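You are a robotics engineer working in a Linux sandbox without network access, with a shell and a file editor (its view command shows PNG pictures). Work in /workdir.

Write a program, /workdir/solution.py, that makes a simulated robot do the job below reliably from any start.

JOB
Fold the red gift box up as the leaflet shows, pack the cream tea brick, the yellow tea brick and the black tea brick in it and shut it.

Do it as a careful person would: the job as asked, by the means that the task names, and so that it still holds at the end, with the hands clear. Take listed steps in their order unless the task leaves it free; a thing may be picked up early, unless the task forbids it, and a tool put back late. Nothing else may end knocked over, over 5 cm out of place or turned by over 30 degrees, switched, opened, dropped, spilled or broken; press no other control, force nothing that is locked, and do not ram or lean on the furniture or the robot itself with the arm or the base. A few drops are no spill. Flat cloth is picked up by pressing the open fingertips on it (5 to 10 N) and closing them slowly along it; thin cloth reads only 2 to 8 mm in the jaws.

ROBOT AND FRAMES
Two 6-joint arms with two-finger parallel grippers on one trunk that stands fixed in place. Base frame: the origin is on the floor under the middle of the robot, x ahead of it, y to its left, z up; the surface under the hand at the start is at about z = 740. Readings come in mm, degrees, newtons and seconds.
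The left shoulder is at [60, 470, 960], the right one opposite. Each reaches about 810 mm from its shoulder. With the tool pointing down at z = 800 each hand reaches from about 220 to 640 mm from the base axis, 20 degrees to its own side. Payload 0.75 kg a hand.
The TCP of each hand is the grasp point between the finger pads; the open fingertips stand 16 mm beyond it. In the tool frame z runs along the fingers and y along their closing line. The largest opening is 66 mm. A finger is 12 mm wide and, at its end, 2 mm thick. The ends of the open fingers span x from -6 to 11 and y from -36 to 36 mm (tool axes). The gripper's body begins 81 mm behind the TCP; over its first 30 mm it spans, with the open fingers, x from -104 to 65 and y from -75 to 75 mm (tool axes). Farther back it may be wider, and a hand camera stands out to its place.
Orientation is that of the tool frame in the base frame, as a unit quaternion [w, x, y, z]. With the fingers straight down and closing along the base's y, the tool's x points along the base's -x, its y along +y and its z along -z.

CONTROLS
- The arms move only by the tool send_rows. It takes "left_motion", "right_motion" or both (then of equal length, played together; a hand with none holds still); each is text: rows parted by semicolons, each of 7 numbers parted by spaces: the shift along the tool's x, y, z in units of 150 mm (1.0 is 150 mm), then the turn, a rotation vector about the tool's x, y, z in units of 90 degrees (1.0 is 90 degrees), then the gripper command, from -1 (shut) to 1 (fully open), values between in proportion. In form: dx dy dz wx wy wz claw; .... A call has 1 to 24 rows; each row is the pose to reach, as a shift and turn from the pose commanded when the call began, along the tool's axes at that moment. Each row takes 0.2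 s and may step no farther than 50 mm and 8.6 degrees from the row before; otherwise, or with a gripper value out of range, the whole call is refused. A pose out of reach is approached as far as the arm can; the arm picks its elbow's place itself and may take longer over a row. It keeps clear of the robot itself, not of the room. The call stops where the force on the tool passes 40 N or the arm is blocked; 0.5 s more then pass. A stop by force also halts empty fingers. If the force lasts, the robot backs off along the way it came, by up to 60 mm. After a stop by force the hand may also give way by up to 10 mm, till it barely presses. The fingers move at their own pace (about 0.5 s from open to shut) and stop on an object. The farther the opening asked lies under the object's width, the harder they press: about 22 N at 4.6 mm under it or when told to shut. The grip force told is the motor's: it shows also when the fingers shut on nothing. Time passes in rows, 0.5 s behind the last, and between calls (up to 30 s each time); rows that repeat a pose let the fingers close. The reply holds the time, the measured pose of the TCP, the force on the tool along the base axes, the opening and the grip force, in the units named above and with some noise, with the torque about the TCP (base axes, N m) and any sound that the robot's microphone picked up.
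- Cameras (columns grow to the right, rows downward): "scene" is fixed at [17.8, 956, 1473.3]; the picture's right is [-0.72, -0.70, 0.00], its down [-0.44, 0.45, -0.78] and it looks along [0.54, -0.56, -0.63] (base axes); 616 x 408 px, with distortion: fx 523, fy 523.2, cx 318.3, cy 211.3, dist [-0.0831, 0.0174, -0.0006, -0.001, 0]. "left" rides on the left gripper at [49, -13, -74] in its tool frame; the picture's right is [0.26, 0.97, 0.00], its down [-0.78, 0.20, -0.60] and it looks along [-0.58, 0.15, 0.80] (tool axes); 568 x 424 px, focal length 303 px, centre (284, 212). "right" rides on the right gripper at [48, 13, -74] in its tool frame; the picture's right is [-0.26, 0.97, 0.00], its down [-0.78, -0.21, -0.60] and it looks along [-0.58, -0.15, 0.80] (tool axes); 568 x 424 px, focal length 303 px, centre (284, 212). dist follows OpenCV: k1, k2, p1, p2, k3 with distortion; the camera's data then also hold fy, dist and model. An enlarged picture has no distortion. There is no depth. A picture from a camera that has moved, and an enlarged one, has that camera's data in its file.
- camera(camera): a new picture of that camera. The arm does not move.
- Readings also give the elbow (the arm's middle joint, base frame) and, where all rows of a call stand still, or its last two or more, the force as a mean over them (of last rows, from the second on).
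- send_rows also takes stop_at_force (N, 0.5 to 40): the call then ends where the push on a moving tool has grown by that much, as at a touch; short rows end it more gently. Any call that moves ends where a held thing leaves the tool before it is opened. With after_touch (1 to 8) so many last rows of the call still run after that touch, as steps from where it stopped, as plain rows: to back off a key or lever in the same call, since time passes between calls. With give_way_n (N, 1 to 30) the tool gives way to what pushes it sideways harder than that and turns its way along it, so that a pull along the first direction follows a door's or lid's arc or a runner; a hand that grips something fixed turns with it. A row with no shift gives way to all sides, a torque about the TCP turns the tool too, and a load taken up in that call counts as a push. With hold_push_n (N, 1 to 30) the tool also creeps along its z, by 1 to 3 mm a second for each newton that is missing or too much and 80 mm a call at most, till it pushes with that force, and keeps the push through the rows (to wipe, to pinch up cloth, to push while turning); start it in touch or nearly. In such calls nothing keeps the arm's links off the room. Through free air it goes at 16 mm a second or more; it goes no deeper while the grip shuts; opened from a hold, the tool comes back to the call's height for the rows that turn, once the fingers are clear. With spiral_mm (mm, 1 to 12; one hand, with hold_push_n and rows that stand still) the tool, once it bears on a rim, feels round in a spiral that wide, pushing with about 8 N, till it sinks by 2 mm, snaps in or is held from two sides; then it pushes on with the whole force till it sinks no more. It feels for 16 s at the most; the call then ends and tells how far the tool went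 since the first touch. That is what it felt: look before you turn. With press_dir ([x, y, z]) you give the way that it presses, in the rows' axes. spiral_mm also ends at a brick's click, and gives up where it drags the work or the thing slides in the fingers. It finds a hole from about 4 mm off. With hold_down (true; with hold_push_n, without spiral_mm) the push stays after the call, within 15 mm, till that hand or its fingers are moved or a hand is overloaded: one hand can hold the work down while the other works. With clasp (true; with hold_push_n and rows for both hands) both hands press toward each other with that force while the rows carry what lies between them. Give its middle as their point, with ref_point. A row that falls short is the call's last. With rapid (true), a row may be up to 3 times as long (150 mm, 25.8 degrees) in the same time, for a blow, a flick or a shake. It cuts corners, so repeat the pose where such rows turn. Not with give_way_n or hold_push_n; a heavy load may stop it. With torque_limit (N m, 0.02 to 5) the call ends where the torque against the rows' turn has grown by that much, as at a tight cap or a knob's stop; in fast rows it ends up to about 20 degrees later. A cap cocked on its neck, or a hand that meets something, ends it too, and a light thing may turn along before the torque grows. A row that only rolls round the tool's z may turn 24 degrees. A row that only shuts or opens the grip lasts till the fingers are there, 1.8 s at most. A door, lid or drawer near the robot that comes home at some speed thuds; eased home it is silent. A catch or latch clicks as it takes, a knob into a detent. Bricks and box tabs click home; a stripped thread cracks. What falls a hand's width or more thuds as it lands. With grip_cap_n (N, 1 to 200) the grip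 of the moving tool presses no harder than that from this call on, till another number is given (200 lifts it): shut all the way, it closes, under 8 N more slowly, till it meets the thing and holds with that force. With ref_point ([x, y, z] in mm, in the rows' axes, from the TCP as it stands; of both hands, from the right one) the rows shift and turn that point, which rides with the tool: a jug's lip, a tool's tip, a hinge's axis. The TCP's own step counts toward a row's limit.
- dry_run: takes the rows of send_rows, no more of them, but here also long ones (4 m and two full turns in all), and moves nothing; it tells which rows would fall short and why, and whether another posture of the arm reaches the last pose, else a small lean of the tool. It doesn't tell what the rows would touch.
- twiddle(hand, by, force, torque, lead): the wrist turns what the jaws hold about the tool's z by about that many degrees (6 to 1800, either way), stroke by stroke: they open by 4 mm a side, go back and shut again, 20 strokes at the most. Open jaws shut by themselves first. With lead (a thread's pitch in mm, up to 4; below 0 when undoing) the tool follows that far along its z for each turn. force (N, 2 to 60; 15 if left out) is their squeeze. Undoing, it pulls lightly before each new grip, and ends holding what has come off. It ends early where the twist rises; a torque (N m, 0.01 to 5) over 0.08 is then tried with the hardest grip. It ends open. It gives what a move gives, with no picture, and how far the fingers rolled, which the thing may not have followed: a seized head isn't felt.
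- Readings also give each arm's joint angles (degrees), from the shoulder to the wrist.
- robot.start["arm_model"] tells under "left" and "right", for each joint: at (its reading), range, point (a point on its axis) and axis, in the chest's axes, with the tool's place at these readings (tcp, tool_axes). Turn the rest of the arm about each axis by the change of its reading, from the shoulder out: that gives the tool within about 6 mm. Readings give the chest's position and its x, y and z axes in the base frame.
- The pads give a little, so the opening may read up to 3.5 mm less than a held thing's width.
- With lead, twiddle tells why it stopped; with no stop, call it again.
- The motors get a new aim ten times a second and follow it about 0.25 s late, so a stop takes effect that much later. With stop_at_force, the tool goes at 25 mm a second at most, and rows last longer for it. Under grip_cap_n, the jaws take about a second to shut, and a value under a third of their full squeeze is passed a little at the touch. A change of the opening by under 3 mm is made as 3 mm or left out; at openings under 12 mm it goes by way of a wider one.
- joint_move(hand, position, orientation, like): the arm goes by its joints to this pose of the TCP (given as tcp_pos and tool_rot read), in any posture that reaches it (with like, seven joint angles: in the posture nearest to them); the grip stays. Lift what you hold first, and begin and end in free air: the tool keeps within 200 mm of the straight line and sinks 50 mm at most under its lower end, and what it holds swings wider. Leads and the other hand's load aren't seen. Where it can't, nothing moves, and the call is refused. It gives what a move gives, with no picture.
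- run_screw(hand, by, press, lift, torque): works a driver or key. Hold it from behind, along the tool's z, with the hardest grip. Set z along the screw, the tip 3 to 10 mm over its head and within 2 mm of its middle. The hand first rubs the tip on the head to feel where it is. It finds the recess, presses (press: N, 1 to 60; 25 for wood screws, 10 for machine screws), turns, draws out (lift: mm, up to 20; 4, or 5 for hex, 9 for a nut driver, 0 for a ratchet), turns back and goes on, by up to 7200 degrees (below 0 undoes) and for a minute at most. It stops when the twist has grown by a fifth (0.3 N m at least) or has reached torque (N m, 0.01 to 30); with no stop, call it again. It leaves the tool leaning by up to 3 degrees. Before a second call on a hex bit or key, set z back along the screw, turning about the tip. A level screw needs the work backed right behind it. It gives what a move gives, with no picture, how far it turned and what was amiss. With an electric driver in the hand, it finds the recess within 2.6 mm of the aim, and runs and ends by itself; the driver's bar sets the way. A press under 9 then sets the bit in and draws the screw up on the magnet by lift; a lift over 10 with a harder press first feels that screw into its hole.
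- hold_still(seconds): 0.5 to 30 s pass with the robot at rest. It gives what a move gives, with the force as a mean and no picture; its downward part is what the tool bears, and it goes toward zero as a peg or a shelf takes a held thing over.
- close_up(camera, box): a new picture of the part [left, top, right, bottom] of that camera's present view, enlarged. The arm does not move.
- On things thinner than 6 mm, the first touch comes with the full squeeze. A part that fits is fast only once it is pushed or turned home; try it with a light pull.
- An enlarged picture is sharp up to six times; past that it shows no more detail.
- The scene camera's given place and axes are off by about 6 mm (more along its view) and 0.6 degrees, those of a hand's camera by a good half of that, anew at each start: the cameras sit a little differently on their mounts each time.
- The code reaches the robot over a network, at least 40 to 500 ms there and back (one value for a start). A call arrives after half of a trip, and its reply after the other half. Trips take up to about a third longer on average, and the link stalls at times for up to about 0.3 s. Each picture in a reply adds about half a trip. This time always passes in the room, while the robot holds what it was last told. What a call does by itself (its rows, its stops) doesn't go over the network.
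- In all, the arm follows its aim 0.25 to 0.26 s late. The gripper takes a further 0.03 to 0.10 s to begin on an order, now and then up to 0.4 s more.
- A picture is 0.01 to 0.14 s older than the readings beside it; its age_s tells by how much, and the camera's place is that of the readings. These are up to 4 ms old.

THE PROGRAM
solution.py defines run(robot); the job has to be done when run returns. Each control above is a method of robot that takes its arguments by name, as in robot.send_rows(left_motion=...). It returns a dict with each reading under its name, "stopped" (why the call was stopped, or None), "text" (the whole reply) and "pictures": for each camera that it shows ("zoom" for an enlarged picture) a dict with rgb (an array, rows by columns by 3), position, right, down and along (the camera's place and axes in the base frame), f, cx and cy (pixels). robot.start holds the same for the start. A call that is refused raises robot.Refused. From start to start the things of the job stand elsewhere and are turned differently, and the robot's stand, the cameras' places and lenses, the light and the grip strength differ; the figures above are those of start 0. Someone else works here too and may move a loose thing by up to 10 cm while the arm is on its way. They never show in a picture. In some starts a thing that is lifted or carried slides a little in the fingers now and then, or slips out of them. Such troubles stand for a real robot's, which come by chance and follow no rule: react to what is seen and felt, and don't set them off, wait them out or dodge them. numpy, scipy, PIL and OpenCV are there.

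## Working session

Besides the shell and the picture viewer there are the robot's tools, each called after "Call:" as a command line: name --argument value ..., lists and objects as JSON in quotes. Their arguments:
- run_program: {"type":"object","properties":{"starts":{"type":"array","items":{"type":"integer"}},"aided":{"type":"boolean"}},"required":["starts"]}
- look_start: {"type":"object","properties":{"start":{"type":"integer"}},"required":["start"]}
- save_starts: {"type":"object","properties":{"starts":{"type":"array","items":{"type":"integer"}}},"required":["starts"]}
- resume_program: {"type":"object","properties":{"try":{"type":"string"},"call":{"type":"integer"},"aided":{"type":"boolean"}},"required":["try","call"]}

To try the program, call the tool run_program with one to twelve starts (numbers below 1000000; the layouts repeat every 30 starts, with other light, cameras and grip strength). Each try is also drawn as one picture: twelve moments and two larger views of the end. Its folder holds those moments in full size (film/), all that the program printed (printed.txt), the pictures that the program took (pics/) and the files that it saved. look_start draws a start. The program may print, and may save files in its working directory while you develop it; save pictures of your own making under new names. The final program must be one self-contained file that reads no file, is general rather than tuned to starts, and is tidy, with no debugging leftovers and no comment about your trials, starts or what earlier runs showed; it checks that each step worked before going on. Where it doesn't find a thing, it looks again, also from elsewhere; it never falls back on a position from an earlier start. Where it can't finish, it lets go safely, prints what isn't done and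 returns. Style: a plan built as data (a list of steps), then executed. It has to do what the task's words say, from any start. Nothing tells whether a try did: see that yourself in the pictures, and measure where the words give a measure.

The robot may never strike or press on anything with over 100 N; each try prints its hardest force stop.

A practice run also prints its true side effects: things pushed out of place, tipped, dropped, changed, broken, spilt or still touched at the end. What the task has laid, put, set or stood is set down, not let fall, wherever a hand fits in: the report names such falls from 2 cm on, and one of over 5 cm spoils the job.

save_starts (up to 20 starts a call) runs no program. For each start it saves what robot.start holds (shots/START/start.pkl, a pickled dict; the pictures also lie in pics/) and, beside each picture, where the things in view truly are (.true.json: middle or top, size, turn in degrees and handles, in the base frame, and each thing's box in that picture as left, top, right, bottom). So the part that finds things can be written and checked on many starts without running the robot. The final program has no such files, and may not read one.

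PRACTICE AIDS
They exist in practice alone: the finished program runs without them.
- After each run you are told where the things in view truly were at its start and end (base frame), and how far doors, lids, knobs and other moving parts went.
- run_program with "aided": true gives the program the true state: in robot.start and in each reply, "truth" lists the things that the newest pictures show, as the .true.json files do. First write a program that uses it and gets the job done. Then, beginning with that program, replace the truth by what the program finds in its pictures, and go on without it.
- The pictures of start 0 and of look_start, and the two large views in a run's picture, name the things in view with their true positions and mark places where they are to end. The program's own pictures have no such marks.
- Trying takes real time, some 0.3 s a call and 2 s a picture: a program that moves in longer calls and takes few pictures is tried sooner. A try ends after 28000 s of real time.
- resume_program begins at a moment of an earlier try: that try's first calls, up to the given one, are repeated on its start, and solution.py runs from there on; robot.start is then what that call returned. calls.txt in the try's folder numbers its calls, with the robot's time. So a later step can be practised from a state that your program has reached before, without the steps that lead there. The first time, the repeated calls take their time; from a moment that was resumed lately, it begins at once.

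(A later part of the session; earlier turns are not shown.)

```bash
cd /workdir && cat src/j_folds.py
```

```text
# ---------------------------------------------------------------- folding

def mirrored(how, side):
    """A hold that is given for work on the right side, for work on either."""
    u, v, z = how.spot
    return how if side == "right" else Hold((-u, v, z), 180 - how.toward, how.lean, 180 - how.roll, how.force)


def part(rig, hand):
    """Ends a piece of work: the holding hand lets go and both rise."""
    if rig.arms[OTHER[hand]].pressing:
        withdraw(rig, OTHER[hand], 60)
    for name in (hand, OTHER[hand]):
        rise(rig, name)


def gape(angles, name, point):
    return on_panel(name, angles, point)[0][2]


def start_side(rig, side):
    """Rocks a side up by its back ear, so that it stays open wide enough for a finger."""
    panel, top = PANELS[side + " side"], 32
    grip = ear_grip(side, -20)
    ways = handy(rig, side, [Way(about(panel.pivot - MID * UP, panel.axis, angle) @ grip, 0, -4 * UP)
                             for angle in range(0, top + 1, 4)])
    level = pinch_ear(rig, side, ways[0].pose)
    ways = [moved(way, level * UP) for way in ways]
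    rig.work(side, ways[1:] + ways[-2:2:-2])
    rig.belief.expect({side + " side": springs_back_to(top)}, 4)
    rig.work(side, [Way(shift(3 * UP) @ ways[4].pose, 48)] * 2, cap=NO_CAP)
    withdraw(rig, side)
    part(rig, side)


def sweep(rig, hand, name, top, radius, along, holder):
    """Slides a finger under a panel and sweeps it over to an angle, from which it springs back.

    Each time that the panel has sprung back too far, the finger goes some mm farther.
    """
    panel, angles = PANELS[name], rig.belief.angles
    toward, was, foot = bearing(panel.out), angles[name], panel.pivot + along - MID * UP
    first, rest = max(was - 15, 0), springs_back_to(top)
    if was > 0.75 * rest:
        rig.farther[name] = min(rig.farther[name] + 3.5, 10)

    def way(angle):
        point, normal = on_panel(name, {name: angle}, foot + radius * panel.out)
        onward = np.clip((angle - was) / (13 + 0.7 * abs(was)), 0, 1) * normal
        lean, opening = np.interp(angle, [20, 90], [48, 35]), np.interp(angle, [20, 90], [60, 24])
        return straddle(toward, lean, point + rig.farther[name] * onward, opening, 150 / radius * onward)

    ways = handy(rig, hand, [way(angle) for angle in np.linspace(first, top, int((top - first) / 8) + 2)])
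    gap = panel.length - radius
    outside = moved(ways[0], (gap + 14) * panel.out)
    approach(rig, hand, moved(outside, 22 * UP))
    touch = max(gap - 0.9 * gape(rig.belief.angles, name, foot + panel.length * panel.out), 0)
    slide_in(rig, hand, outside, moved(ways[0], touch * panel.out))
    hold(rig, OTHER[hand], holder)
    ears = [ear for ear in FOLDS if PANELS[ear].parent == name and angles[ear] < 20]
    rig.belief.expect({name: rest, **dict.fromkeys(ears, -26)}, 4)
    follow(rig, hand, ways, chunk=5, within=2)
    free = max(int(len(ways) * (rest - 14 - first) / (top - first)), 0)
    back = [Way(way.pose) for way in reversed(ways[free:])]
    rig.work(hand, back + [moved(back[-1], 18 * panel.out + 45 * UP)], speed=14)
    part(rig, hand)


def turn_ear(rig, side, end, holder):
    """Takes an ear of a raised side by its faces and turns it inward with the wrist."""
    name, angles, top = f"{side} {end} ear", rig.belief.angles, 150
    v, was = 85 * PANELS[name].out[1], angles[name]
    ways = handy(rig, side, [Way(edge_grip({**angles, name: angle}, name, v)) for angle in np.linspace(was, top, 22)])
    hold(rig, OTHER[side], holder)
    pinch_edge(rig, side, ways[0].pose)
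    rig.belief.expect({name: springs_back_to(top)}, 6)
    rig.work(side, ways + ways[:int(21 * (90 - was) / (top - was)) - 1:-1], speed=24)
    release(rig, side, 22)
    part(rig, side)


def flatten_ear(rig, side, holder):
    """Squeezes a back ear flat against its side, so that it springs back to square and clears the back wall."""
    name, angles, s = side + " back ear", rig.belief.angles, SIGN[side]

    def way(wall_angle, angle, gap=0.0):
        poses = panel_poses({side + " side": wall_angle, name: angle})
        outside = -8 * np.cos(np.radians(angle) / 2) - gap
        ear, wall = apply(poses[name], (s * 127.5, 86.2, outside)), apply(poses[side + " side"], (s * 127.5, 30.2, outside))
        return Way(tip_at(axes(-s * poses[side + " side"][:3, 0], wall - ear), (ear + wall) / 2), np.linalg.norm(wall - ear))

    wide, *ways = handy(rig, side, [way(angles[side + " side"], angles[name], 12)]
                        + [way(88, angle) for angle in np.linspace(angles[name], 170, 12)])
    hold(rig, OTHER[side], holder)
    approach(rig, side, moved(wide, 35 * UP))
    rig.work(side, [wide])
    rig.belief.expect({name: 92}, 6)
    rig.work(side, ways + [ways[-1]._replace(opening=0)] * 3)
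    rig.work(side, [way._replace(opening=way.opening + 3) for way in ways[::-1]] + [wide, moved(wide, 45 * UP)], speed=16)
    part(rig, side)


def start_crease(rig, crease, top, side, holder):
    """Tips the tray toward a flat panel that is held down, so that the panel afterwards gapes off the table."""
    panel, wall = PANELS[crease], edge_grip(rig.belief.angles, side + " side", 35)
    grip = about(apply(wall, TIP), panel.axis, 12) @ wall
    ways = handy(rig, "left", [Way(about(panel.pivot, panel.axis, -angle) @ grip, 0, -3 * UP)
                               for angle in np.linspace(0, top, 7)])
    pinch_edge(rig, "left", ways[0].pose)
    hold(rig, "right", holder)
    rig.belief.expect({crease: springs_back_to(top) - 1}, 3)
    rig.work("left", ways[1:] + ways[-1:] * 2 + [Way(way.pose) for way in ways[::-2]])
    withdraw(rig, "right", 50)
    release(rig, "left", 22)
    part(rig, "left")


def kink(rig, holder):
    """Bends the inner wall up from the held front wall, so that it leans inward when that is raised."""
    def way(angle):
        point, normal = on_panel("inner", {"top": 0.6 * angle, "inner": 0.4 * angle}, (22, -147.3, 0))
        return straddle(270, 38, point, np.interp(angle, [30, 80], [40, 16]), (6 + angle / 25) * normal * (angle > 0))

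    ways = handy(rig, "right", [way(angle) for angle in range(0, 126, 5)])
    approach(rig, "right", moved(ways[0], 20 * UP - 22 * V))
    slide_in(rig, "right", moved(ways[0], -22 * V), moved(ways[0], -V))
    hold(rig, "left", holder)
    rig.belief.expect({"top": 53, "inner": 0}, 4)
    back = [Way(way.pose, way.opening) for way in ways[:8:-2]]
    rig.work("right", ways + back + [moved(back[-1], 20 * UP - 25 * V)])
    part(rig, "right")


def clamp(outer, inner, push=NO_PUSH):
    """Fingers round the front wall, with their tips at these places (v, z)."""
    run = np.subtract(inner, outer)
    return straddle(270, bearing(run), np.r_[0, outer], np.linalg.norm(run), push)


WALL_FOOT = clamp((-63, 9), (-36, 4.5), -2 * UP)
RIDGE = Way(tip_at(leaning(150, 33, 180), np.array([-87, -60, 50])), 0)
BEHIND_RIDGE = moved(RIDGE, (-50, 140, 70))


def roll_way(hang, radius, back=0.0):
    """One fingertip backs the front wall; the other is on the inner wall, which hangs so many degrees below level."""
    c, s = np.cos(np.radians(hang)), np.sin(np.radians(hang))
    v = np.interp(hang, [0, 50], [-65.5, -63]) - back
    inner = (v + np.interp(hang, [-40, 0], [4, 7]) - back / 3 + radius * c + 1.5 * s,
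             np.interp(hang, [-40, 0], [51, 46.5]) - radius * s + 1.5 * c)
    push = (0, np.interp(hang, [-40, 0, 20], [6, 3, 0]), -np.interp(hang, [-40, 0, 15, 50, 80], [0, 5, 10, 8, 4]))
    return clamp((v, min(np.interp(hang, [-45, 0, 20, 45, 90], [33, 32, 29, 23, 15.5]), inner[1])), inner, push)


def roll_over(rig, holder):
    """Raises the front wall, rolls the inner wall over the ears and brings it down to the floor; returns the last way.

    Till the inner wall lies level the front wall leans back, or it would shove the ears inward and jam on them.
    """
    belief, hand = rig.belief, "right"
    raising = [straddle(270, 40, point, 64, normal * (4 + angle / 60) * (angle > 0)) for angle in range(0, 85, 6)
               for point, normal in [on_panel("front", {"front": angle}, (0, -100.5, 0))]]
    over = [straddle(270, lean, (0, -65.5, 33), opening, 6 * V)
            for lean, opening in ((46, 64), (52, 64), (59, 64), (59, 56), (59, 50), (59, 50))]
    rolling = [roll_way(hang, 31, 7) for hang in range(-54, -5, 6)] + [roll_way(-6, 31, back) for back in (4.5, 2, 0)]
    rolling += [roll_way(hang, 31) for hang in np.linspace(0, 24, 6)]
    sinking = [roll_way(25 + 7 * k, 34 + k) for k in range(6)] + [clamp((-63, 12), (-37, 10), -2 * UP), WALL_FOOT]
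    ways = iter(handy(rig, hand, raising + over + rolling + sinking))
    raising, over, rolling, sinking = ([next(ways) for _ in stage] for stage in (raising, over, rolling, sinking))
    first = int(np.clip((belief.angles["front"] - 15) / 6, 0, 10))
    edge = min(corner[1] for ring in outlines(belief.angles)[1:4] for corner in ring)
    outside = moved(raising[first], min(edge - 8 + 100.5, -16) * V)
    hold(rig, "left", holder)
    approach(rig, hand, moved(outside, 20 * UP))
    slide_in(rig, hand, outside, raising[first])
    rig.work(hand, raising[first + 1:])
    extra = follow(rig, hand, over + rolling, tries=3)
    if np.linalg.norm(short_of(rig, hand, rolling[-1])) > 5.5:
        raise Trouble("the inner wall jams on the ears")
    withdraw(rig, "left", 130)
    belief.expect({"front": 90, "top": 80, "inner": 100,
                   "left side": 89, "right side": 89, "left front ear": 89, "right front ear": 89}, 3)
    follow(rig, hand, sinking, chunk=2, extra=extra)
    return sinking[-1]


def squeeze_wall(rig, low):
    """Squeezes the double wall shut at its foot, which carries the tabs over their slots."""
    belief, arm = rig.belief, rig.arms["right"]
    for _ in range(4):
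        rig.work("right", [low] + [low._replace(opening=0)] * 8, cap=NO_CAP)
        if arm.width < 13:
            break
    check_grip(rig, "right", (5, 13))
    belief.set_box(belief.box @ shift((apply(inv(belief.box), arm.tip)[1] + 58.3) * V), 2, 1)
    rig.work("right", [Way(tip_at(axes(-UP, low.pose[:3, 1]), np.array([0, -58.3, 7])), 0, -2 * UP)] * 3, cap=14)


def seat_tabs(rig):
    """While the right hand keeps the double wall shut, the left one presses on its top till the tabs click."""
    clicks = rig.clicks
    rig.work("left", [BEHIND_RIDGE, backed(RIDGE, 70), backed(RIDGE, 14)], speed=20)
    look(rig, "left")
    for way in (moved(RIDGE, v * V) for v in (0, -3, 2.5)):
        rig.work("left", [moved(way, 6 * UP)] * 2)
        for force in (5, 14, 21, 27):
            rig.work("left", [way._replace(push=-force * UP)] * 3)
            if apply(inv(rig.belief.box), rig.arms["left"].tip)[2] < 44:
                break
        if rig.clicks > clicks:
            break
        rig.work("left", [backed(way, 14)])
    rig.go("right", [Way(rig.arms["right"].goal, 24)] * 3, cap=NO_CAP)
    withdraw(rig, "left", 80)
    withdraw(rig, "right", 60)
    part(rig, "right")


def lock_front(rig, holder):
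    """Brings the inner wall down over the ears, unless it is there already, and seats its tabs."""
    if rig.belief.angles["front"] > 75:
        wide, low = handy(rig, "right", [clamp((-72, 11), (-22, 5)), WALL_FOOT])
        travel(rig, "left", placed(rig.belief.box, [BEHIND_RIDGE])[0])
        approach(rig, "right", moved(wide, 60 * UP))
        rig.work("right", [wide])
    else:
        low = roll_over(rig, holder)
    squeeze_wall(rig, low)
    seat_tabs(rig)
    if rig.clicks < 2:
        raise Trouble("the tabs have not clicked")
    rig.belief.lock({"top": 89, "inner": 91, "left front ear": 89.5, "right front ear": 89.5})


def hook_way(back, lid, lean, radius):
    point, normal = on_panel("lid", {"back": back, "lid": lid}, (20, 106.5 + radius, 0))
    return straddle(90, lean, point, 64, 3 * normal)


def raise_back(rig, holder):
    """Lifts the lid by its far end till the back wall stands; both creases then keep a part of their bend."""
    back, lid = max(rig.belief.angles["back"], 0), rig.belief.angles["lid"]
    ways = [hook_way(angle, lid + min((angle - back) / 2, 12), np.interp(angle, [0, 40], [42, 50]),
                     np.interp(angle, [back, 60], [103, 92]))
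            for angle in np.linspace(back, 90, 14)]
    ways += [hook_way(90, angle, 50, np.interp(angle, [20, 50], [92, 84])) for angle in np.linspace(25, 52, 5)]
    ways = handy(rig, "left", ways)
    hold(rig, "right", holder)
    low = moved(ways[0], -min(apply(ways[0].pose, TIP)[2] - 23, 5) * UP)
    approach(rig, "left", Way(shift(40 * V + 25 * UP) @ low.pose, 64))
    rig.work("left", [Way(shift(40 * V) @ low.pose)])
    rig.work("left", [Way(low.pose)], speed=7)
    rig.belief.expect({"back": 40, "lid": 22}, 8)
    rig.work("left", ways + [Way(way.pose) for way in ways[:3:-1]])
    withdraw(rig, "left", 75)
    part(rig, "left")


def vee_way(back, lid, push=NO_PUSH):
    """The upper fingertip is on the lid; once the back wall stands, the lower one is behind it."""
    radius = np.interp(back + lid, [60, 110, 130], [85, 62, 52])
    point, _ = on_panel("lid", {"back": back, "lid": lid}, (5, 106.5 + radius, -1.5))
    lean = 50 if back + lid < 125 else np.degrees(np.arccos(np.clip((64.5 - point[1]) / FULL_OPENING, 0.64, 0.93)))
    return Way(tip_at(leaning(90, lean), point, -FULL_OPENING), FULL_OPENING, np.array(push, float))


def pusher_way(lid, flap, push, off=0.0):
    """Closed fingertips on the outside of the lid's flap."""
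    radius = np.interp(lid, [70, 77], [26, 20])
    point, normal = on_panel("flap", {"back": 90, "lid": lid, "flap": flap}, (0, 219.5 + radius, -1.5 - off))
    return straddle(270, 48, point, 0, push * normal)


# The lid's and the flap's angles on the way in.
TUCK = [(58, 62), (59, 77), (60, 90), (61, 100), (61, 103), (62, 104), (65, 105), (68, 106), (71, 106), (74, 105), (77, 103)]


def same_turn(way, like):
    """A way with the tool half turned if that brings it nearer to another."""
    return way if way.pose[:3, 0] @ like.pose[:3, 0] > 0 else way._replace(pose=way.pose @ HALF_TURN)


def lid_as_felt(rig, box):
    """The lid's angle and how far the box has slid back, from where the left hand's fingertips are."""
    arm = rig.arms["left"]
    tips = [apply(inv(box) @ arm.tool, TIP + side * arm.width / 2 * V) for side in (1, -1)]
    upper, lower = sorted(tips, key=lambda tip: tip[1])
    slide = lower[1] - 63
    return 93.3 - bearing((61.5 + slide - upper[1], upper[2] - 46.5)), slide


def tuck_flap(rig, vee, pusher, flap):
    """The left hand brings the lid down while the right one keeps up with it and bends the flap in behind the front wall.

    The flap is bent no farther than it must be: its spring against the front wall is what keeps the lid shut.
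    """
    box, lid, slide, extra = rig.belief.box, 57.0, 0.0, {hand: np.zeros(3) for hand in HANDS}
    for aim, bend in TUCK:
        force = 9 * np.clip((bend - flap) / 45, 0.3, 1)
        for _ in range(6):
            ways = {"left": same_turn(vee_way(90, max(aim, 60), (0, -0.85 * force, -1 - 4 * (aim > 62))), vee),
                    "right": same_turn(pusher_way(min(lid + 2.5, max(aim + 1, lid), 78), bend, force), pusher)}
            sent = {"left": ways["left"], "right": moved(ways["right"], slide * V)}
            rig.play({hand: rig.arms[hand].track(placed(box, [way._replace(push=limited(way.push + extra[hand], 27))]), 12)
                      for hand, way in sent.items()})
            lid, slide = lid_as_felt(rig, box)
            slide *= bend > 70
            for hand, way in {**ways, "right": moved(ways["right"], slide * V)}.items():
                lag = apply(box @ way.pose, TIP) - rig.arms[hand].tip
                extra[hand] += 0.6 * box[:3, :3].T @ rig.arms[hand].stiffness() @ lag
            behind = lid < aim - 2
            extra["left"][2] = min(extra["left"][2], 0) - 2.5 * behind
            if not behind:
                break
        else:
            raise Trouble("the lid does not come down")


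def shut(rig, holder):
    """Raises the back wall by the lid and brings that down with its flap tucked in."""
    belief, right = rig.belief, rig.arms["right"]
    back, lid, flap = (belief.angles[fold] for fold in ("back", "lid", "flap"))
    angles = [(back + s * (90 - back), max(lid, min(lid + 10 * s, 45))) for s in np.linspace(0, 1, 9)]
    angles += [(90, angle) for angle in np.linspace(angles[-1][1], max(lid, 45), 3)]
    rising = [vee_way(a, b, 3.5 * rot(U, a + b) @ UP) for a, b in angles]
    over = [vee_way(90, angle, (0, -3, -5)) for angle in np.linspace(max(lid, 50), 60, 3)]
    closing = [vee_way(90, angle, -4 * UP) for angle in (81, 85, 88)]
    ways = iter(handy(rig, "left", rising + over + closing))
    rising, over, closing = ([next(ways) for _ in stage] for stage in (rising, over, closing))
    pusher, _ = handy(rig, "right", [pusher_way(53, flap, 0, 20), pusher_way(77, 103, 0)])
    hold(rig, "right", holder)
    approach(rig, "left", Way(shift(44 * V - 4 * UP) @ rising[0].pose, FULL_OPENING))
    belief.expect({"back": 87, "lid": 90, "flap": 89}, 3)
    rig.work("left", rising)
    right.pressing = 0.0
    rig.go("right", [moved(Way(right.goal), belief.box[:3, :3] @ (0, -45, 12))])
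    rig.work("left", over)
    rig.work("right", [moved(pusher, (0, -30, -5)), pusher])
    tuck_flap(rig, over[-1], pusher, flap)
    withdraw(rig, "right", 70)
    follow(rig, "left", closing, chunk=1, within=2)
    rig.work("left", [Way(shift(by * (UP + V / 2)) @ closing[-1].pose) for by in (8, 50)])
    part(rig, "left")


def press_flush(rig):
    """One fingertip presses the lid down until the other meets the top of the front wall."""
    way, = handy(rig, "right", [straddle(270, 0, (0, -57.5, 48), 30)])
    approach(rig, "right", moved(way, 30 * UP))
    rig.work("right", [way._replace(push=-force * UP) for force in (4, 8, 12, 12)], speed=8)
    height = apply(inv(rig.belief.box), rig.arms["right"].tip)[2]
    withdraw(rig, "right")
    part(rig, "right")
    if height > 52:
        raise Trouble("the lid does not go down flush")


# ---------------------------------------------------------------- the bricks

COLOURS = ("cream", "yellow", "black")
SLOTS = dict(zip(COLOURS, (-52, 0, 52)))        # along the box's U
BRICK_WIDTHS = (38, 48)
WAITING = [flat(x, -275, 0) for x in (335, 415, 495)]
OPEN_TABLE = np.array([400.0, -150.0])
FOOTPRINT = block(np.linspace(-22, 22, 5), np.linspace(-38, 38, 7), (0,))
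FINGERTIPS = block((-29, 29), (-5, 5), (0,))


def brick_grip(lean):
    """In the brick's frame; the hand's camera is on its +y side."""
    return tip_at(leaning(90, lean, -90), 8 * UP)


def facing(T, other):
    """A brick's pose, half turned if that brings it nearer to another."""
    return max((T, T @ flat(0, 0, 180)), key=lambda option: option[:3, 0] @ other[:3, 0])


def is_near(brick, place, mm, degrees):
    brick = facing(brick, place)
    return np.linalg.norm((brick - place)[:2, 3]) < mm and abs(wrap(yaw_of(brick) - yaw_of(place))) < degrees


def clearance(brick, points):
    """How far these points keep from a brick's sides."""
    return (np.abs(apply(inv(brick), points)[:, :2]) - BRICK[:2] / 2).max(1).min()


def elbow_room(brick, other):
    """How far a brick and the fingertips round it keep from another."""
    return clearance(other, apply(brick, np.vstack([FOOTPRINT, FINGERTIPS])))


def other_bricks(rig, colour):
    return [find_brick(rig, other) for other in COLOURS if other != colour]


def carrying_plan(rig, brick, places, leans):
    """The easiest way to take a brick to one of these places: the grip and the tool's poses here and there."""
    arm, options = rig.arms["right"], []
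    for lean, turn, place in product(leans, (0, 180), places):
        grip = brick_grip(lean)
        here, there = brick @ flat(0, 0, turn) @ grip, place @ grip
        poses = [shift(up * UP) @ blend(here, there, s) for s, up in ((0, 0), (0, 45), (0.5, 45), (1, 45), (1, 0))]
        roll = abs(arm.chain.inverse(here)[0][5] - arm.chain.inverse(there)[0][5])
        if roll < 170 and all(arm.room(T) > 3 and space(T) > 10 for T in poses):
            options.append((abs(lean) + roll / 20, (grip, here, there)))
    for grip, here, there in easiest_first(options):
        if can_travel(rig, "right", [Way(shift(up * UP) @ here, FULL_OPENING) for up in (45, 0)]):
            return grip, here, there
    return None


def drag_brick(rig, brick, others):
    """Drags a brick toward the open table before the right arm, past the box and the other bricks."""
    box = apply(rig.belief.box, place_points(panel_poses(rig.belief.angles), RIM, RIM_OWNER))
    things = np.vstack([box] + [apply(other, FOOTPRINT) for other in others])

    def merit(step):
        room = min(25, *(clearance(shift(s * step) @ brick, things) for s in (0.3, 0.65, 1)))
        return 3 * room - np.linalg.norm((brick[:3, 3] + step)[:2] - OPEN_TABLE)

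    step = max((length * heading(way) for length in (60, 120) for way in range(0, 360, 15)), key=merit)
    rig.bricks.clear()
    draw_near(rig, apply(brick, BRICK[2] * UP), step)


def pick(rig, colour, places, leans):
    """Takes a brick after a last look from above; returns the grip, the tool's pose there and the place to carry it to."""
    for _ in range(6):
        others, brick = other_bricks(rig, colour), find_brick(rig, colour)
        stow(rig, "left")
        plan = carrying_plan(rig, brick, places(others), leans)
        if plan is None or min(elbow_room(brick, other) for other in others) < -3:
            drag_brick(rig, brick, others)
            continue
        grip, here, there = plan
        travel(rig, "right", Way(shift(45 * UP) @ here, FULL_OPENING))
        del rig.bricks[colour]
        if colour in spot(rig, brick, 130) and is_near(rig.bricks[colour], brick, 8, 8):
            here = facing(rig.bricks.pop(colour), here @ inv(grip)) @ grip
            rig.go("right", [Way(shift(18 * UP) @ here, 54)])
            rig.go("right", [Way(here)])
            rig.go("right", [Way(here, 0)] * 2, cap=15)
            check_grip(rig, "right", BRICK_WIDTHS)
            return grip, here, there @ inv(grip)
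        rise(rig, "right")
    raise Trouble(f"the {colour} brick cannot be taken")


def carry(rig, poses, height):
    """Carries the brick at a height over these poses of the tool."""
    rig.go("right", [Way(shift(height * UP) @ T) for T in poses], speed=20)
    check_grip(rig, "right", BRICK_WIDTHS)


def grip_as_seen(rig, colour, grip):
    """The grip on the carried brick, which may have slid in the fingers."""
    tool = rig.arms["right"].tool
    brick = tool @ inv(grip)
    view = take(rig, "right")
    seen = spot_bricks(view, rig.belief.camera(view)[0], brick, 25).get(colour, brick)
    rig.bricks[colour] = facing(seen, brick)
    return inv(rig.bricks[colour]) @ tool


def lower(rig, there):
    rig.go("right", [Way(shift(4 * UP) @ there), Way(there, None, -2 * UP)], speed=14)
    check_grip(rig, "right", BRICK_WIDTHS)
    if rig.arms["right"].tool[2, 3] > there[2, 3] + 8:
        raise Trouble("something lies where the brick should go")


def let_loose(rig, colour, there, grip):
    """Opens the fingers and looks where the brick lies."""
    rig.bricks.pop(colour, None)
    rig.go("right", [Way(there, 51)] * 2, cap=NO_CAP)
    rig.go("right", [Way(shift(20 * UP) @ there), Way(shift(55 * UP) @ there, FULL_OPENING)], speed=16)
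    spot(rig, there @ inv(grip), 60)
    rise(rig, "right")
    find_brick(rig, colour)


def move_brick(rig, colour, places, leans, height, aim=None):
    """Carries a brick to one of the places that the others leave, which `aim` may correct.

    If something is amiss there, the brick goes back to where it lay.
    """
    grip, here, place = pick(rig, colour, places, leans)
    try:
        carry(rig, [here, place @ grip], height)
        if aim:
            grip = grip_as_seen(rig, colour, grip)
            place = aim()
            carry(rig, [place @ grip], height - 3)
        lower(rig, place @ grip)
    except Trouble:
        rig.bricks.clear()
        check_grip(rig, "right", BRICK_WIDTHS)
        carry(rig, [place @ grip, here], height + 3)
        lower(rig, here)
        let_loose(rig, colour, here, grip)
        raise
    let_loose(rig, colour, place @ grip, grip)


def strays(rig):
    """The bricks that are not in the row to the right, the nearest to it first."""
    bricks = {colour: find_brick(rig, colour) for colour in COLOURS}
    return sorted((colour for colour, brick in bricks.items() if not any(is_near(brick, T, 15, 15) for T in WAITING)),
                  key=lambda colour: bricks[colour][1, 3])


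def lay_aside(rig):
    """Puts one more brick into the row to the right, out of the blank's way."""
    def places(others):
        return [shift(rig.belief.table * UP) @ T @ flat(0, 0, turn) for T in WAITING for turn in (0, 180)
                if all(min(elbow_room(T, other), elbow_room(other, T)) > 6 for other in others)]

    for colour in strays(rig)[:1]:
        move_brick(rig, colour, places, (0, 15, -15, 28, -28, 38), 30)


def slot(rig, colour):
    """The place of a brick on the box's floor."""
    return rig.belief.box @ flat(SLOTS[colour], 3, 0, CARD)


def is_packed(rig, colour):
    return is_near(find_brick(rig, colour), slot(rig, colour), 12, 10)


def pack(rig, colour):
    """Sets a brick on the box's floor."""
    def aim():
        look(rig, "right")
        return slot(rig, colour)

    move_brick(rig, colour, lambda others: [slot(rig, colour)], (0, -15, 15, 28), 56, aim)


def count_bricks(rig):
    """Looks into the box and packs again what is not at its place."""
    rig.bricks.clear()
    look_over(rig, apply(rig.belief.box, (0, -10, CARD)), 240)
    for colour in COLOURS:
        if not is_packed(rig, colour):
            pack(rig, colour)
```

```bash
cd /workdir && cat src/h_look.py src/k_plan.py
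```

```text
# ---------------------------------------------------------------- looking

STAND = block((-100, 180), (-600, 600), (800, 840))         # the plate that the arms stand on
WIDE, USUAL, CLOSE = (60, 45, 30, 20, 14, 9, 6, 4, 3), (28, 20, 14, 9, 6, 4, 3), (6, 4, 3)
ENOUGH = 20
SEARCH_SPOTS = [(400, -110), (520, -60), (400, -250), (330, 20), (560, -200), (480, 100), (260, -160), (580, 30),
                (300, -380), (260, -310), (240, -20), (240, 130)]
CALIBRATION = [(340, 25, 0, 0), (280, 25, 0, 70), (260, 45, 40, 0), (280, 25, 0, -70), (260, 45, -40, 0)]


def viewpoint(arm, target, far, tilt, veer=0.0, roll=0.0):
    """A pose from which the hand's camera sees a target from afar, looking outward from its shoulder."""
    out = bearing(target - arm.chain.shoulder)
    for more in range(12):
        way = out + veer * (1 - more / 11)
        R = rot(heading(way + 90), -min(tilt + 4 * more, 60)) @ axes(-UP, heading(way + 90))
        eye = target - (far + 12 * more) * R[:, 2]
        R = R @ spin(2, roll) @ spin(1, 23)
        T = pose(R, eye - R @ camera_mount(arm.hand)[:3, 3])
        if arm.room(T) > 5:
            return T
    raise Trouble(f"the {arm.hand} hand cannot look at {np.round(target)}")


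def face(rig, hand, target, *view):
    """Turns a hand's camera on a target, or on a point beyond it if the robot itself is in the way."""
    arm = rig.arms[hand]
    for beyond in (0, 50, 100, 150):
        T = viewpoint(arm, target + beyond * heading(bearing(target - arm.chain.shoulder)), *view)
        if rig.allows(hand, [Way(T, FULL_OPENING)]):
            return rig.swing(hand, T, FULL_OPENING)
    raise Trouble(f"the robot is in the way of a look at {np.round(target)}")


def stow(rig, hand):
    """Takes a hand out of the other's way."""
    rig.swing(hand, pose(axes(-UP, V), (340, -SIGN[hand] * 420, TABLE + 270)), FULL_OPENING)


def take(rig, name):
    """A picture in which the arms, their stand and the bricks are marked as hiding what is behind them."""
    reply = rig.robot.camera(camera=name)
    rig.listen(reply)
    view = View(name, reply["pictures"][name])
    hulls = [part for hand, arm in rig.arms.items() for part in arm.hulls()[:2 if hand == name else None]]
    view.hide(rig.belief.camera(view)[0], hulls + [STAND])
    return view


def take_of_box(rig, name):
    view = take(rig, name)
    view.hide(rig.belief.camera(view)[0], [apply(T, block((-23, 23), (-39, 39), (0, 19))) for T in rig.bricks.values()], 2)
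    return view


def fit_box(belief, views, reaches):
    """Takes in pictures of the box if they agree with the model; returns by how many rim points they speak for it."""
    before = belief.state
    met, tried = belief.see_box(views, reaches)
    vote = met - 1.5 * (tried - met)
    if vote < ENOUGH:
        belief.state = before
    return vote


def seek_box(belief, views, near, radius):
    """Looks for the box anywhere round a point of the table."""
    before, fits = belief.state, []
    guesses = [T for view in views for T in search_box(view, belief.camera(view)[0], belief.angles, near, radius)]
    for guess in guesses:
        belief.set_box(guess, 12, 5)
        fits.append((fit_box(belief, views, USUAL), belief.state))
        belief.state = before
    vote, state = max(fits, key=lambda fit: fit[0])
    if vote > 3 * ENOUGH:
        belief.state = state
    return vote > 3 * ENOUGH


def find_box(rig):
    """Looks with the fixed camera, then with the arms out of its way, then with the hands' cameras."""
    belief, middle = rig.belief, np.array([420, 150, rig.belief.table])
    if seek_box(belief, [take_of_box(rig, "scene")], middle, 300):
        return
    for hand in HANDS:
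        stow(rig, hand)
    if seek_box(belief, [take_of_box(rig, "scene")], middle, 300):
        return
    for hand, y in (("left", 220), ("left", 60), ("right", 0), ("left", 350), ("right", -220)):
        spot = np.array([430, y, belief.table])
        face(rig, hand, spot, 380, 25)
        found = seek_box(belief, [take_of_box(rig, hand)], spot, 200)
        stow(rig, hand)
        if found:
            return
    raise Trouble("the red box is nowhere in sight")


def calibrate(rig, reaches=USUAL):
    """Each hand in turn looks at the blank in several postures, which shows the errors of its joints."""
    belief = rig.belief
    for hand in HANDS:
        stow(rig, hand)
    for hand in HANDS:
        good = 0
        for view in CALIBRATION:
            face(rig, hand, apply(belief.box, MIDDLE), *view)
            good += fit_box(belief, [take_of_box(rig, hand)], reaches) >= ENOUGH
        stow(rig, hand)
        if good < len(CALIBRATION) - 1:
            raise Trouble(f"the pictures of the {hand} hand do not agree")


def get_bearings(rig):
    """From no knowledge: finds how the cameras sit, where the blank lies and how the arms err."""
    rig.belief.forget()
    for hand in HANDS:
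        rig.belief.see_fingers(View(hand, rig.robot.start["pictures"][hand]))
    find_box(rig)
    calibrate(rig, WIDE)


def discord(belief, view):
    """The share of a picture that is red where the box is not, or the other way round."""
    camera = inv(belief.box) @ belief.camera(view)[0]
    pixels = np.stack(np.meshgrid(np.arange(6.0, view.width, 12), np.arange(6.0, view.height, 12)), -1)
    rays = np.c_[((pixels - view.centre) / view.f).reshape(-1, 2), np.ones(pixels.size // 2)] @ camera[:3, :3].T
    red = cast(panel_poses(belief.angles), camera[:3, 3], rays)[2].reshape(pixels.shape[:2])
    return np.mean((red != (view.sample(view.redness, pixels) > RED)) & view.shows(pixels))


def look(rig, hand):
    """A last look from close by, which takes out what is left of the arm's error there."""
    belief, view = rig.belief, take_of_box(rig, hand)
    belief.loosen(hand + " joints", 0.1)
    belief.loosen("box", [1, 1, 0.4, 0, 0, 0])
    belief.loosen_folds(1)
    if fit_box(belief, [view], USUAL[1:]) < ENOUGH and discord(belief, view) > 0.05:
        raise Trouble("the box is not as it was last seen")


def agreement(belief, views, angles):
    """How well the box with these fold angles explains the pictures: each panel's score, and its count of rim points."""
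    matches = [match_rim(view, inv(belief.box) @ belief.camera(view)[0], angles, 3) for view in views]
    match = Match(*map(np.concatenate, zip(*matches)))
    counts = match.broad | ~RIM_SLIT[match.index]
    scores = counts * (match.found * np.exp(-0.2 * match.offset ** 2) - 0.4)
    return [np.bincount(RIM_OWNER[match.index], weights, len(PANELS)) for weights in (scores, counts)]


def misfits(belief, views, angles):
    """The folds whose panels are not where these angles put them."""
    return [name for name, score, count in zip(PANELS, *agreement(belief, views, angles))
            if name in belief.free and score < 0.15 * count - 1.5]


def scan(belief, views, angles, folds):
    """These angles, with these folds and all that do not fit set in turn to where they explain the pictures best."""
    def merit(fold, angle):
        return agreement(belief, views, {**angles, fold: angle})[0].sum() + 8 * (angle == angles[fold])

    angles, todo = dict(angles), set(folds)
    for _ in range(3):
        was, todo = dict(angles), todo | set(misfits(belief, views, angles))
        for fold in (fold for fold in FOLDS if fold in todo):
            angles[fold] = max([angles[fold], *range(-39 * ("ear" in fold), 125, 3)], key=partial(merit, fold))
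        if angles == was:
            break
        todo = set()
    return angles


def rough_scan(belief, views, folds):
    """The angles of these folds, sought two at a time, at which the box's shape covers the red of the pictures best."""
    sights = [(view, inv(belief.camera(view)[0]) @ belief.box,
               np.where(view.hidden, 0, np.where(view.redness > RED, 1, -1))[::4, ::4]) for view in views]

    def coverage(angles):
        rings, score = outlines(angles), 0
        for view, to_camera, votes in sights:
            shape = np.zeros(votes.shape, np.uint8)
            for ring in rings:
                cv2.fillPoly(shape, [np.int32(view.project(apply(to_camera, ring)) * 4)], 1, shift=4)
            score += votes[shape > 0].sum()
        return score

    angles, folds = belief.angles, list(folds)
    for pair in [folds[k:k + 2] for k in range(max(len(folds) - 1, 1))]:
        options = [{**angles, **dict(zip(pair, values))} for values in product(range(0, 121, 6), repeat=len(pair))]
        angles = max(options, key=coverage)
    return {fold: angles[fold] for fold in folds}


def refind(belief, views, folds):
    """Fits the box to pictures: as expected, as last seen or with these folds at other angles; here or at another place."""
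    before = belief.state
    guesses = [dict, lambda: {fold: angle for fold, angle in belief.surveyed.items() if abs(angle - belief.angles[fold]) > 5}]
    for moved_away, guess in product((False, True), guesses + [partial(rough_scan, belief, views, folds)] * bool(folds)):
        belief.expect(guess(), 6)
        if seek_box(belief, views, belief.box[:3, 3], 160) if moved_away else fit_box(belief, views, USUAL) > 3 * ENOUGH:
            return True
        belief.state = before
    return False


def tour(rig, folds):
    """Each hand takes a picture of the whole box and one from higher up of these panels."""
    belief, views = rig.belief, []
    rings = [ring for name, ring in zip(PANELS, outlines(belief.angles)) if name in folds] or [[MIDDLE]]
    for hand in HANDS:
        stow(rig, OTHER[hand])
        belief.loosen(hand + " joints", 0.05)
        for target, far, tilt in ((np.vstack(rings).mean(0), 340, 22), (MIDDLE + 15 * UP, 450, 40)):
            face(rig, hand, apply(belief.box, target), far, tilt)
            views.append(take_of_box(rig, hand))
    return views


def read_box(belief, views, folds):
    """Fits the box and its fold angles to pictures, starting from what is expected and from what was last seen."""
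    belief.loosen("box", [6, 6, 2, 0, 0, 0])
    belief.loosen_folds(3)
    before, fits, folds = belief.state, [], [fold for fold in folds if fold in belief.free]
    if not refind(belief, views, folds):
        return False
    box = belief.box
    for start in (belief.angles, belief.surveyed):
        angles = scan(belief, views, start, folds)
        belief.state = before
        belief.set_box(box, 2, 1)
        belief.expect({fold: angles[fold] for fold in belief.free
                       if fold in folds or bent(angles, fold) or bent(belief.angles, fold)}, 3)
        belief.see_box(views, CLOSE)
        fits.append((agreement(belief, views, belief.angles)[0].sum(), belief.state))
        if not misfits(belief, views, belief.angles):
            break
    belief.state = max(fits, key=lambda fit: fit[0])[1]
    belief.surveyed = belief.angles
    return True


def survey(rig, folds=()):
    """Both hands step back and look at the box; these folds are sought over their whole range."""
    if not read_box(rig.belief, tour(rig, folds), folds):
        find_box(rig)
        if not read_box(rig.belief, tour(rig, folds), folds):
            raise Trouble("the box does not look as it should")


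def spot(rig, plane, radius):
    """Notes where the right hand's camera sees bricks on a plane; returns their colours."""
    view = take(rig, "right")
    found = spot_bricks(view, rig.belief.camera(view)[0], plane, radius)
    rig.bricks.update(found)
    return set(found)


def look_over(rig, middle, far=320):
    stow(rig, "left")
    face(rig, "right", middle, far, 18)
    return spot(rig, shift(middle), 0.7 * far)


def find_brick(rig, colour):
    """Where a brick lies; if that is not known, the right hand looks over the table from place to place."""
    for far, (x, y) in product((320, 240), SEARCH_SPOTS):
        try:
            if colour in rig.bricks or colour in look_over(rig, np.array([x, y, rig.belief.table]), far):
                return rig.bricks[colour]
        except Trouble as trouble:
            print(f"looking for the {colour} brick: {trouble}")
    raise Trouble(f"the {colour} brick is nowhere in sight")


# ---------------------------------------------------------------- the plan

# Where the box lies for each part of the work, so that both hands reach it leaning to their own sides.
SIDES, FRONT, WINGS, LID = flat(362, 0, -90), flat(405, 20, 0), flat(505, 0, 90), flat(400, -70, 0)

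SIDE_HOLD = Hold((-15, 0, 1), 180, 20, 0, 22)
EAR_HOLD = Hold((-50, -10, 1), 180, 15, 90, 20)
FRONT_HOLD = Hold((20, -76, 1), 270, 25, 180, 20)
KINK_HOLD = Hold((-21, -89, 1), 90, 42, 0, 24)
FLOOR_HOLD = Hold((0, 24, 1), 90, 42, 0, 24)
LID_HOLD = Hold((-45, 130, 1), 180, 25, 180, 22)
WING_HOLD = Hold((-20, 165, 1), 180, 25, 180, 24)
FLAP_HOLD = Hold((-20, 150, 1), 260, 35, 200, 24)
WALL_HOLD = Hold((-18, -56, 48.5), 270, 40, 180, 20)

# A step: its name, where the box must lie, what to do, the range of angles for each fold that shows it done,
# and a further check if it needs one.
Step = namedtuple("Step", "what place act folds done", defaults=({}, None))


def make_plan():
    plan = [Step("find the blank", None, get_bearings)]
    plan += [Step(f"lay the {nth} brick aside", None, lay_aside, {}, lambda rig, rest=rest: len(strays(rig)) <= rest)
             for nth, rest in (("first", 2), ("second", 1), ("third", 0))]
    plan += [Step("calibrate the arms at the work place", SIDES, calibrate)]
    for side in HANDS:
        name = side + " side"
        plan += [Step(f"start the {name}", SIDES, partial(start_side, side=side), {name: (6, 110)})]
    for side in HANDS:
        name = side + " side"
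        act = partial(sweep, hand=side, name=name, top=158, radius=35, along=0 * V, holder=mirrored(SIDE_HOLD, side))
        plan += [Step(f"fold the {name} up", SIDES, act, {name: (82, 100)})]
    for side in HANDS:
        holder = mirrored(EAR_HOLD, side)
        plan += [Step(f"turn the {side} {end} ear in", SIDES, partial(turn_ear, side=side, end=end, holder=holder),
                      {f"{side} {end} ear": (66, 105)}) for end in ("front", "back")]
        plan += [Step(f"square the {side} back ear", SIDES, partial(flatten_ear, side=side, holder=holder),
                      {side + " back ear": (85, 105)})]
    plan += [Step("start the front wall", FRONT, partial(start_crease, crease="front", top=32, side="left", holder=FRONT_HOLD),
                  {"front": (3.5, 110)}),
             Step("bend the inner wall", FRONT, partial(kink, holder=KINK_HOLD), {"top": (42, 110)}),
             Step("lock the front wall", FRONT, partial(lock_front, holder=FLOOR_HOLD),
                  {"front": (80, 100), "top": (80, 100), "inner": (80, 100)}, lambda rig: "inner" not in rig.belief.free),
             Step("start the lid", WINGS, partial(start_crease, crease="lid", top=33, side="right", holder=LID_HOLD),
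                  {"lid": (3.5, 60)})]
    for side in HANDS:
        name = side + " wing"
        act = partial(sweep, hand=OTHER[side], name=name, top=178, radius=27, along=12 * V, holder=mirrored(WING_HOLD, side))
        plan += [Step(f"fold the {name} up", WINGS, act, {name: (86, 105)})]
    act = partial(sweep, hand="left", name="flap", top=100, radius=27, along=0 * U, holder=FLAP_HOLD)
    plan += [Step("fold the flap up", LID, act, {"flap": (35, 100)}),
             Step("raise the back wall", LID, partial(raise_back, holder=WALL_HOLD), {"back": (25, 100), "lid": (10, 100)})]
    plan += [Step(f"pack the {colour} brick", LID, partial(pack, colour=colour), {}, partial(is_packed, colour=colour))
             for colour in COLOURS]
    plan += [Step("check the bricks", LID, count_bricks, {}, lambda rig: all(is_packed(rig, colour) for colour in COLOURS)),
             Step("tuck the lid in", LID, partial(shut, holder=WALL_HOLD),
                  {"back": (80, 98), "lid": (79, 102), "flap": (50, 125)}),
             Step("press the lid flush", LID, press_flush, {"back": (82, 98), "lid": (85, 102)})]
    return plan


PLAN = make_plan()
TRIES = 6


def loosen(rig, hand):
    arm = rig.arms[hand]
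    if arm.width > 0.5 or arm.opening > 0:
        rig.go(hand, [Way(arm.goal, arm.width + 30)] * 2, cap=NO_CAP)


def back_off(rig, hand):
    if rig.arms[hand].tip[2] < rig.belief.table + 150:
        withdraw(rig, hand, 70)


def let_go(rig):
    """Opens the fingers a little and takes both hands back and up, out of the work."""
    for hand in reversed(HANDS):
        for move in (loosen, back_off, partial(rise, least=190)):
            try:
                move(rig, hand)
            except Trouble as trouble:
                print(f"the {hand} hand could not back off: {trouble}")
        rig.arms[hand].pressing = 0.0


def is_done(rig, step):
    angles = rig.belief.angles
    folded = all(low <= angles[fold] <= high for fold, (low, high) in step.folds.items())
    return folded and (step.done is None or step.done(rig))


def attempt(rig, step, again):
    if again and step.place is not None:
        survey(rig, step.folds)
        if step.folds and is_done(rig, step):
            return True
    if step.place is not None:
        bring(rig, step.place)
    step.act(rig)
    if step.folds:
        survey(rig, step.folds)
    return is_done(rig, step)


def carry_out(rig, step):
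    for count in range(TRIES):
        try:
            if attempt(rig, step, count > 0):
                return True
            print(f"{step.what}: the check shows it not done")
        except Trouble as trouble:
            print(f"{step.what}: {trouble}")
            let_go(rig)
    return False


def run(robot):
    rig = Rig(robot)
    for number, step in enumerate(PLAN):
        if not carry_out(rig, step):
            print("Not done:", "; ".join(left.what for left in PLAN[number:]))
            return
    print("The box is folded, packed and shut.")
```

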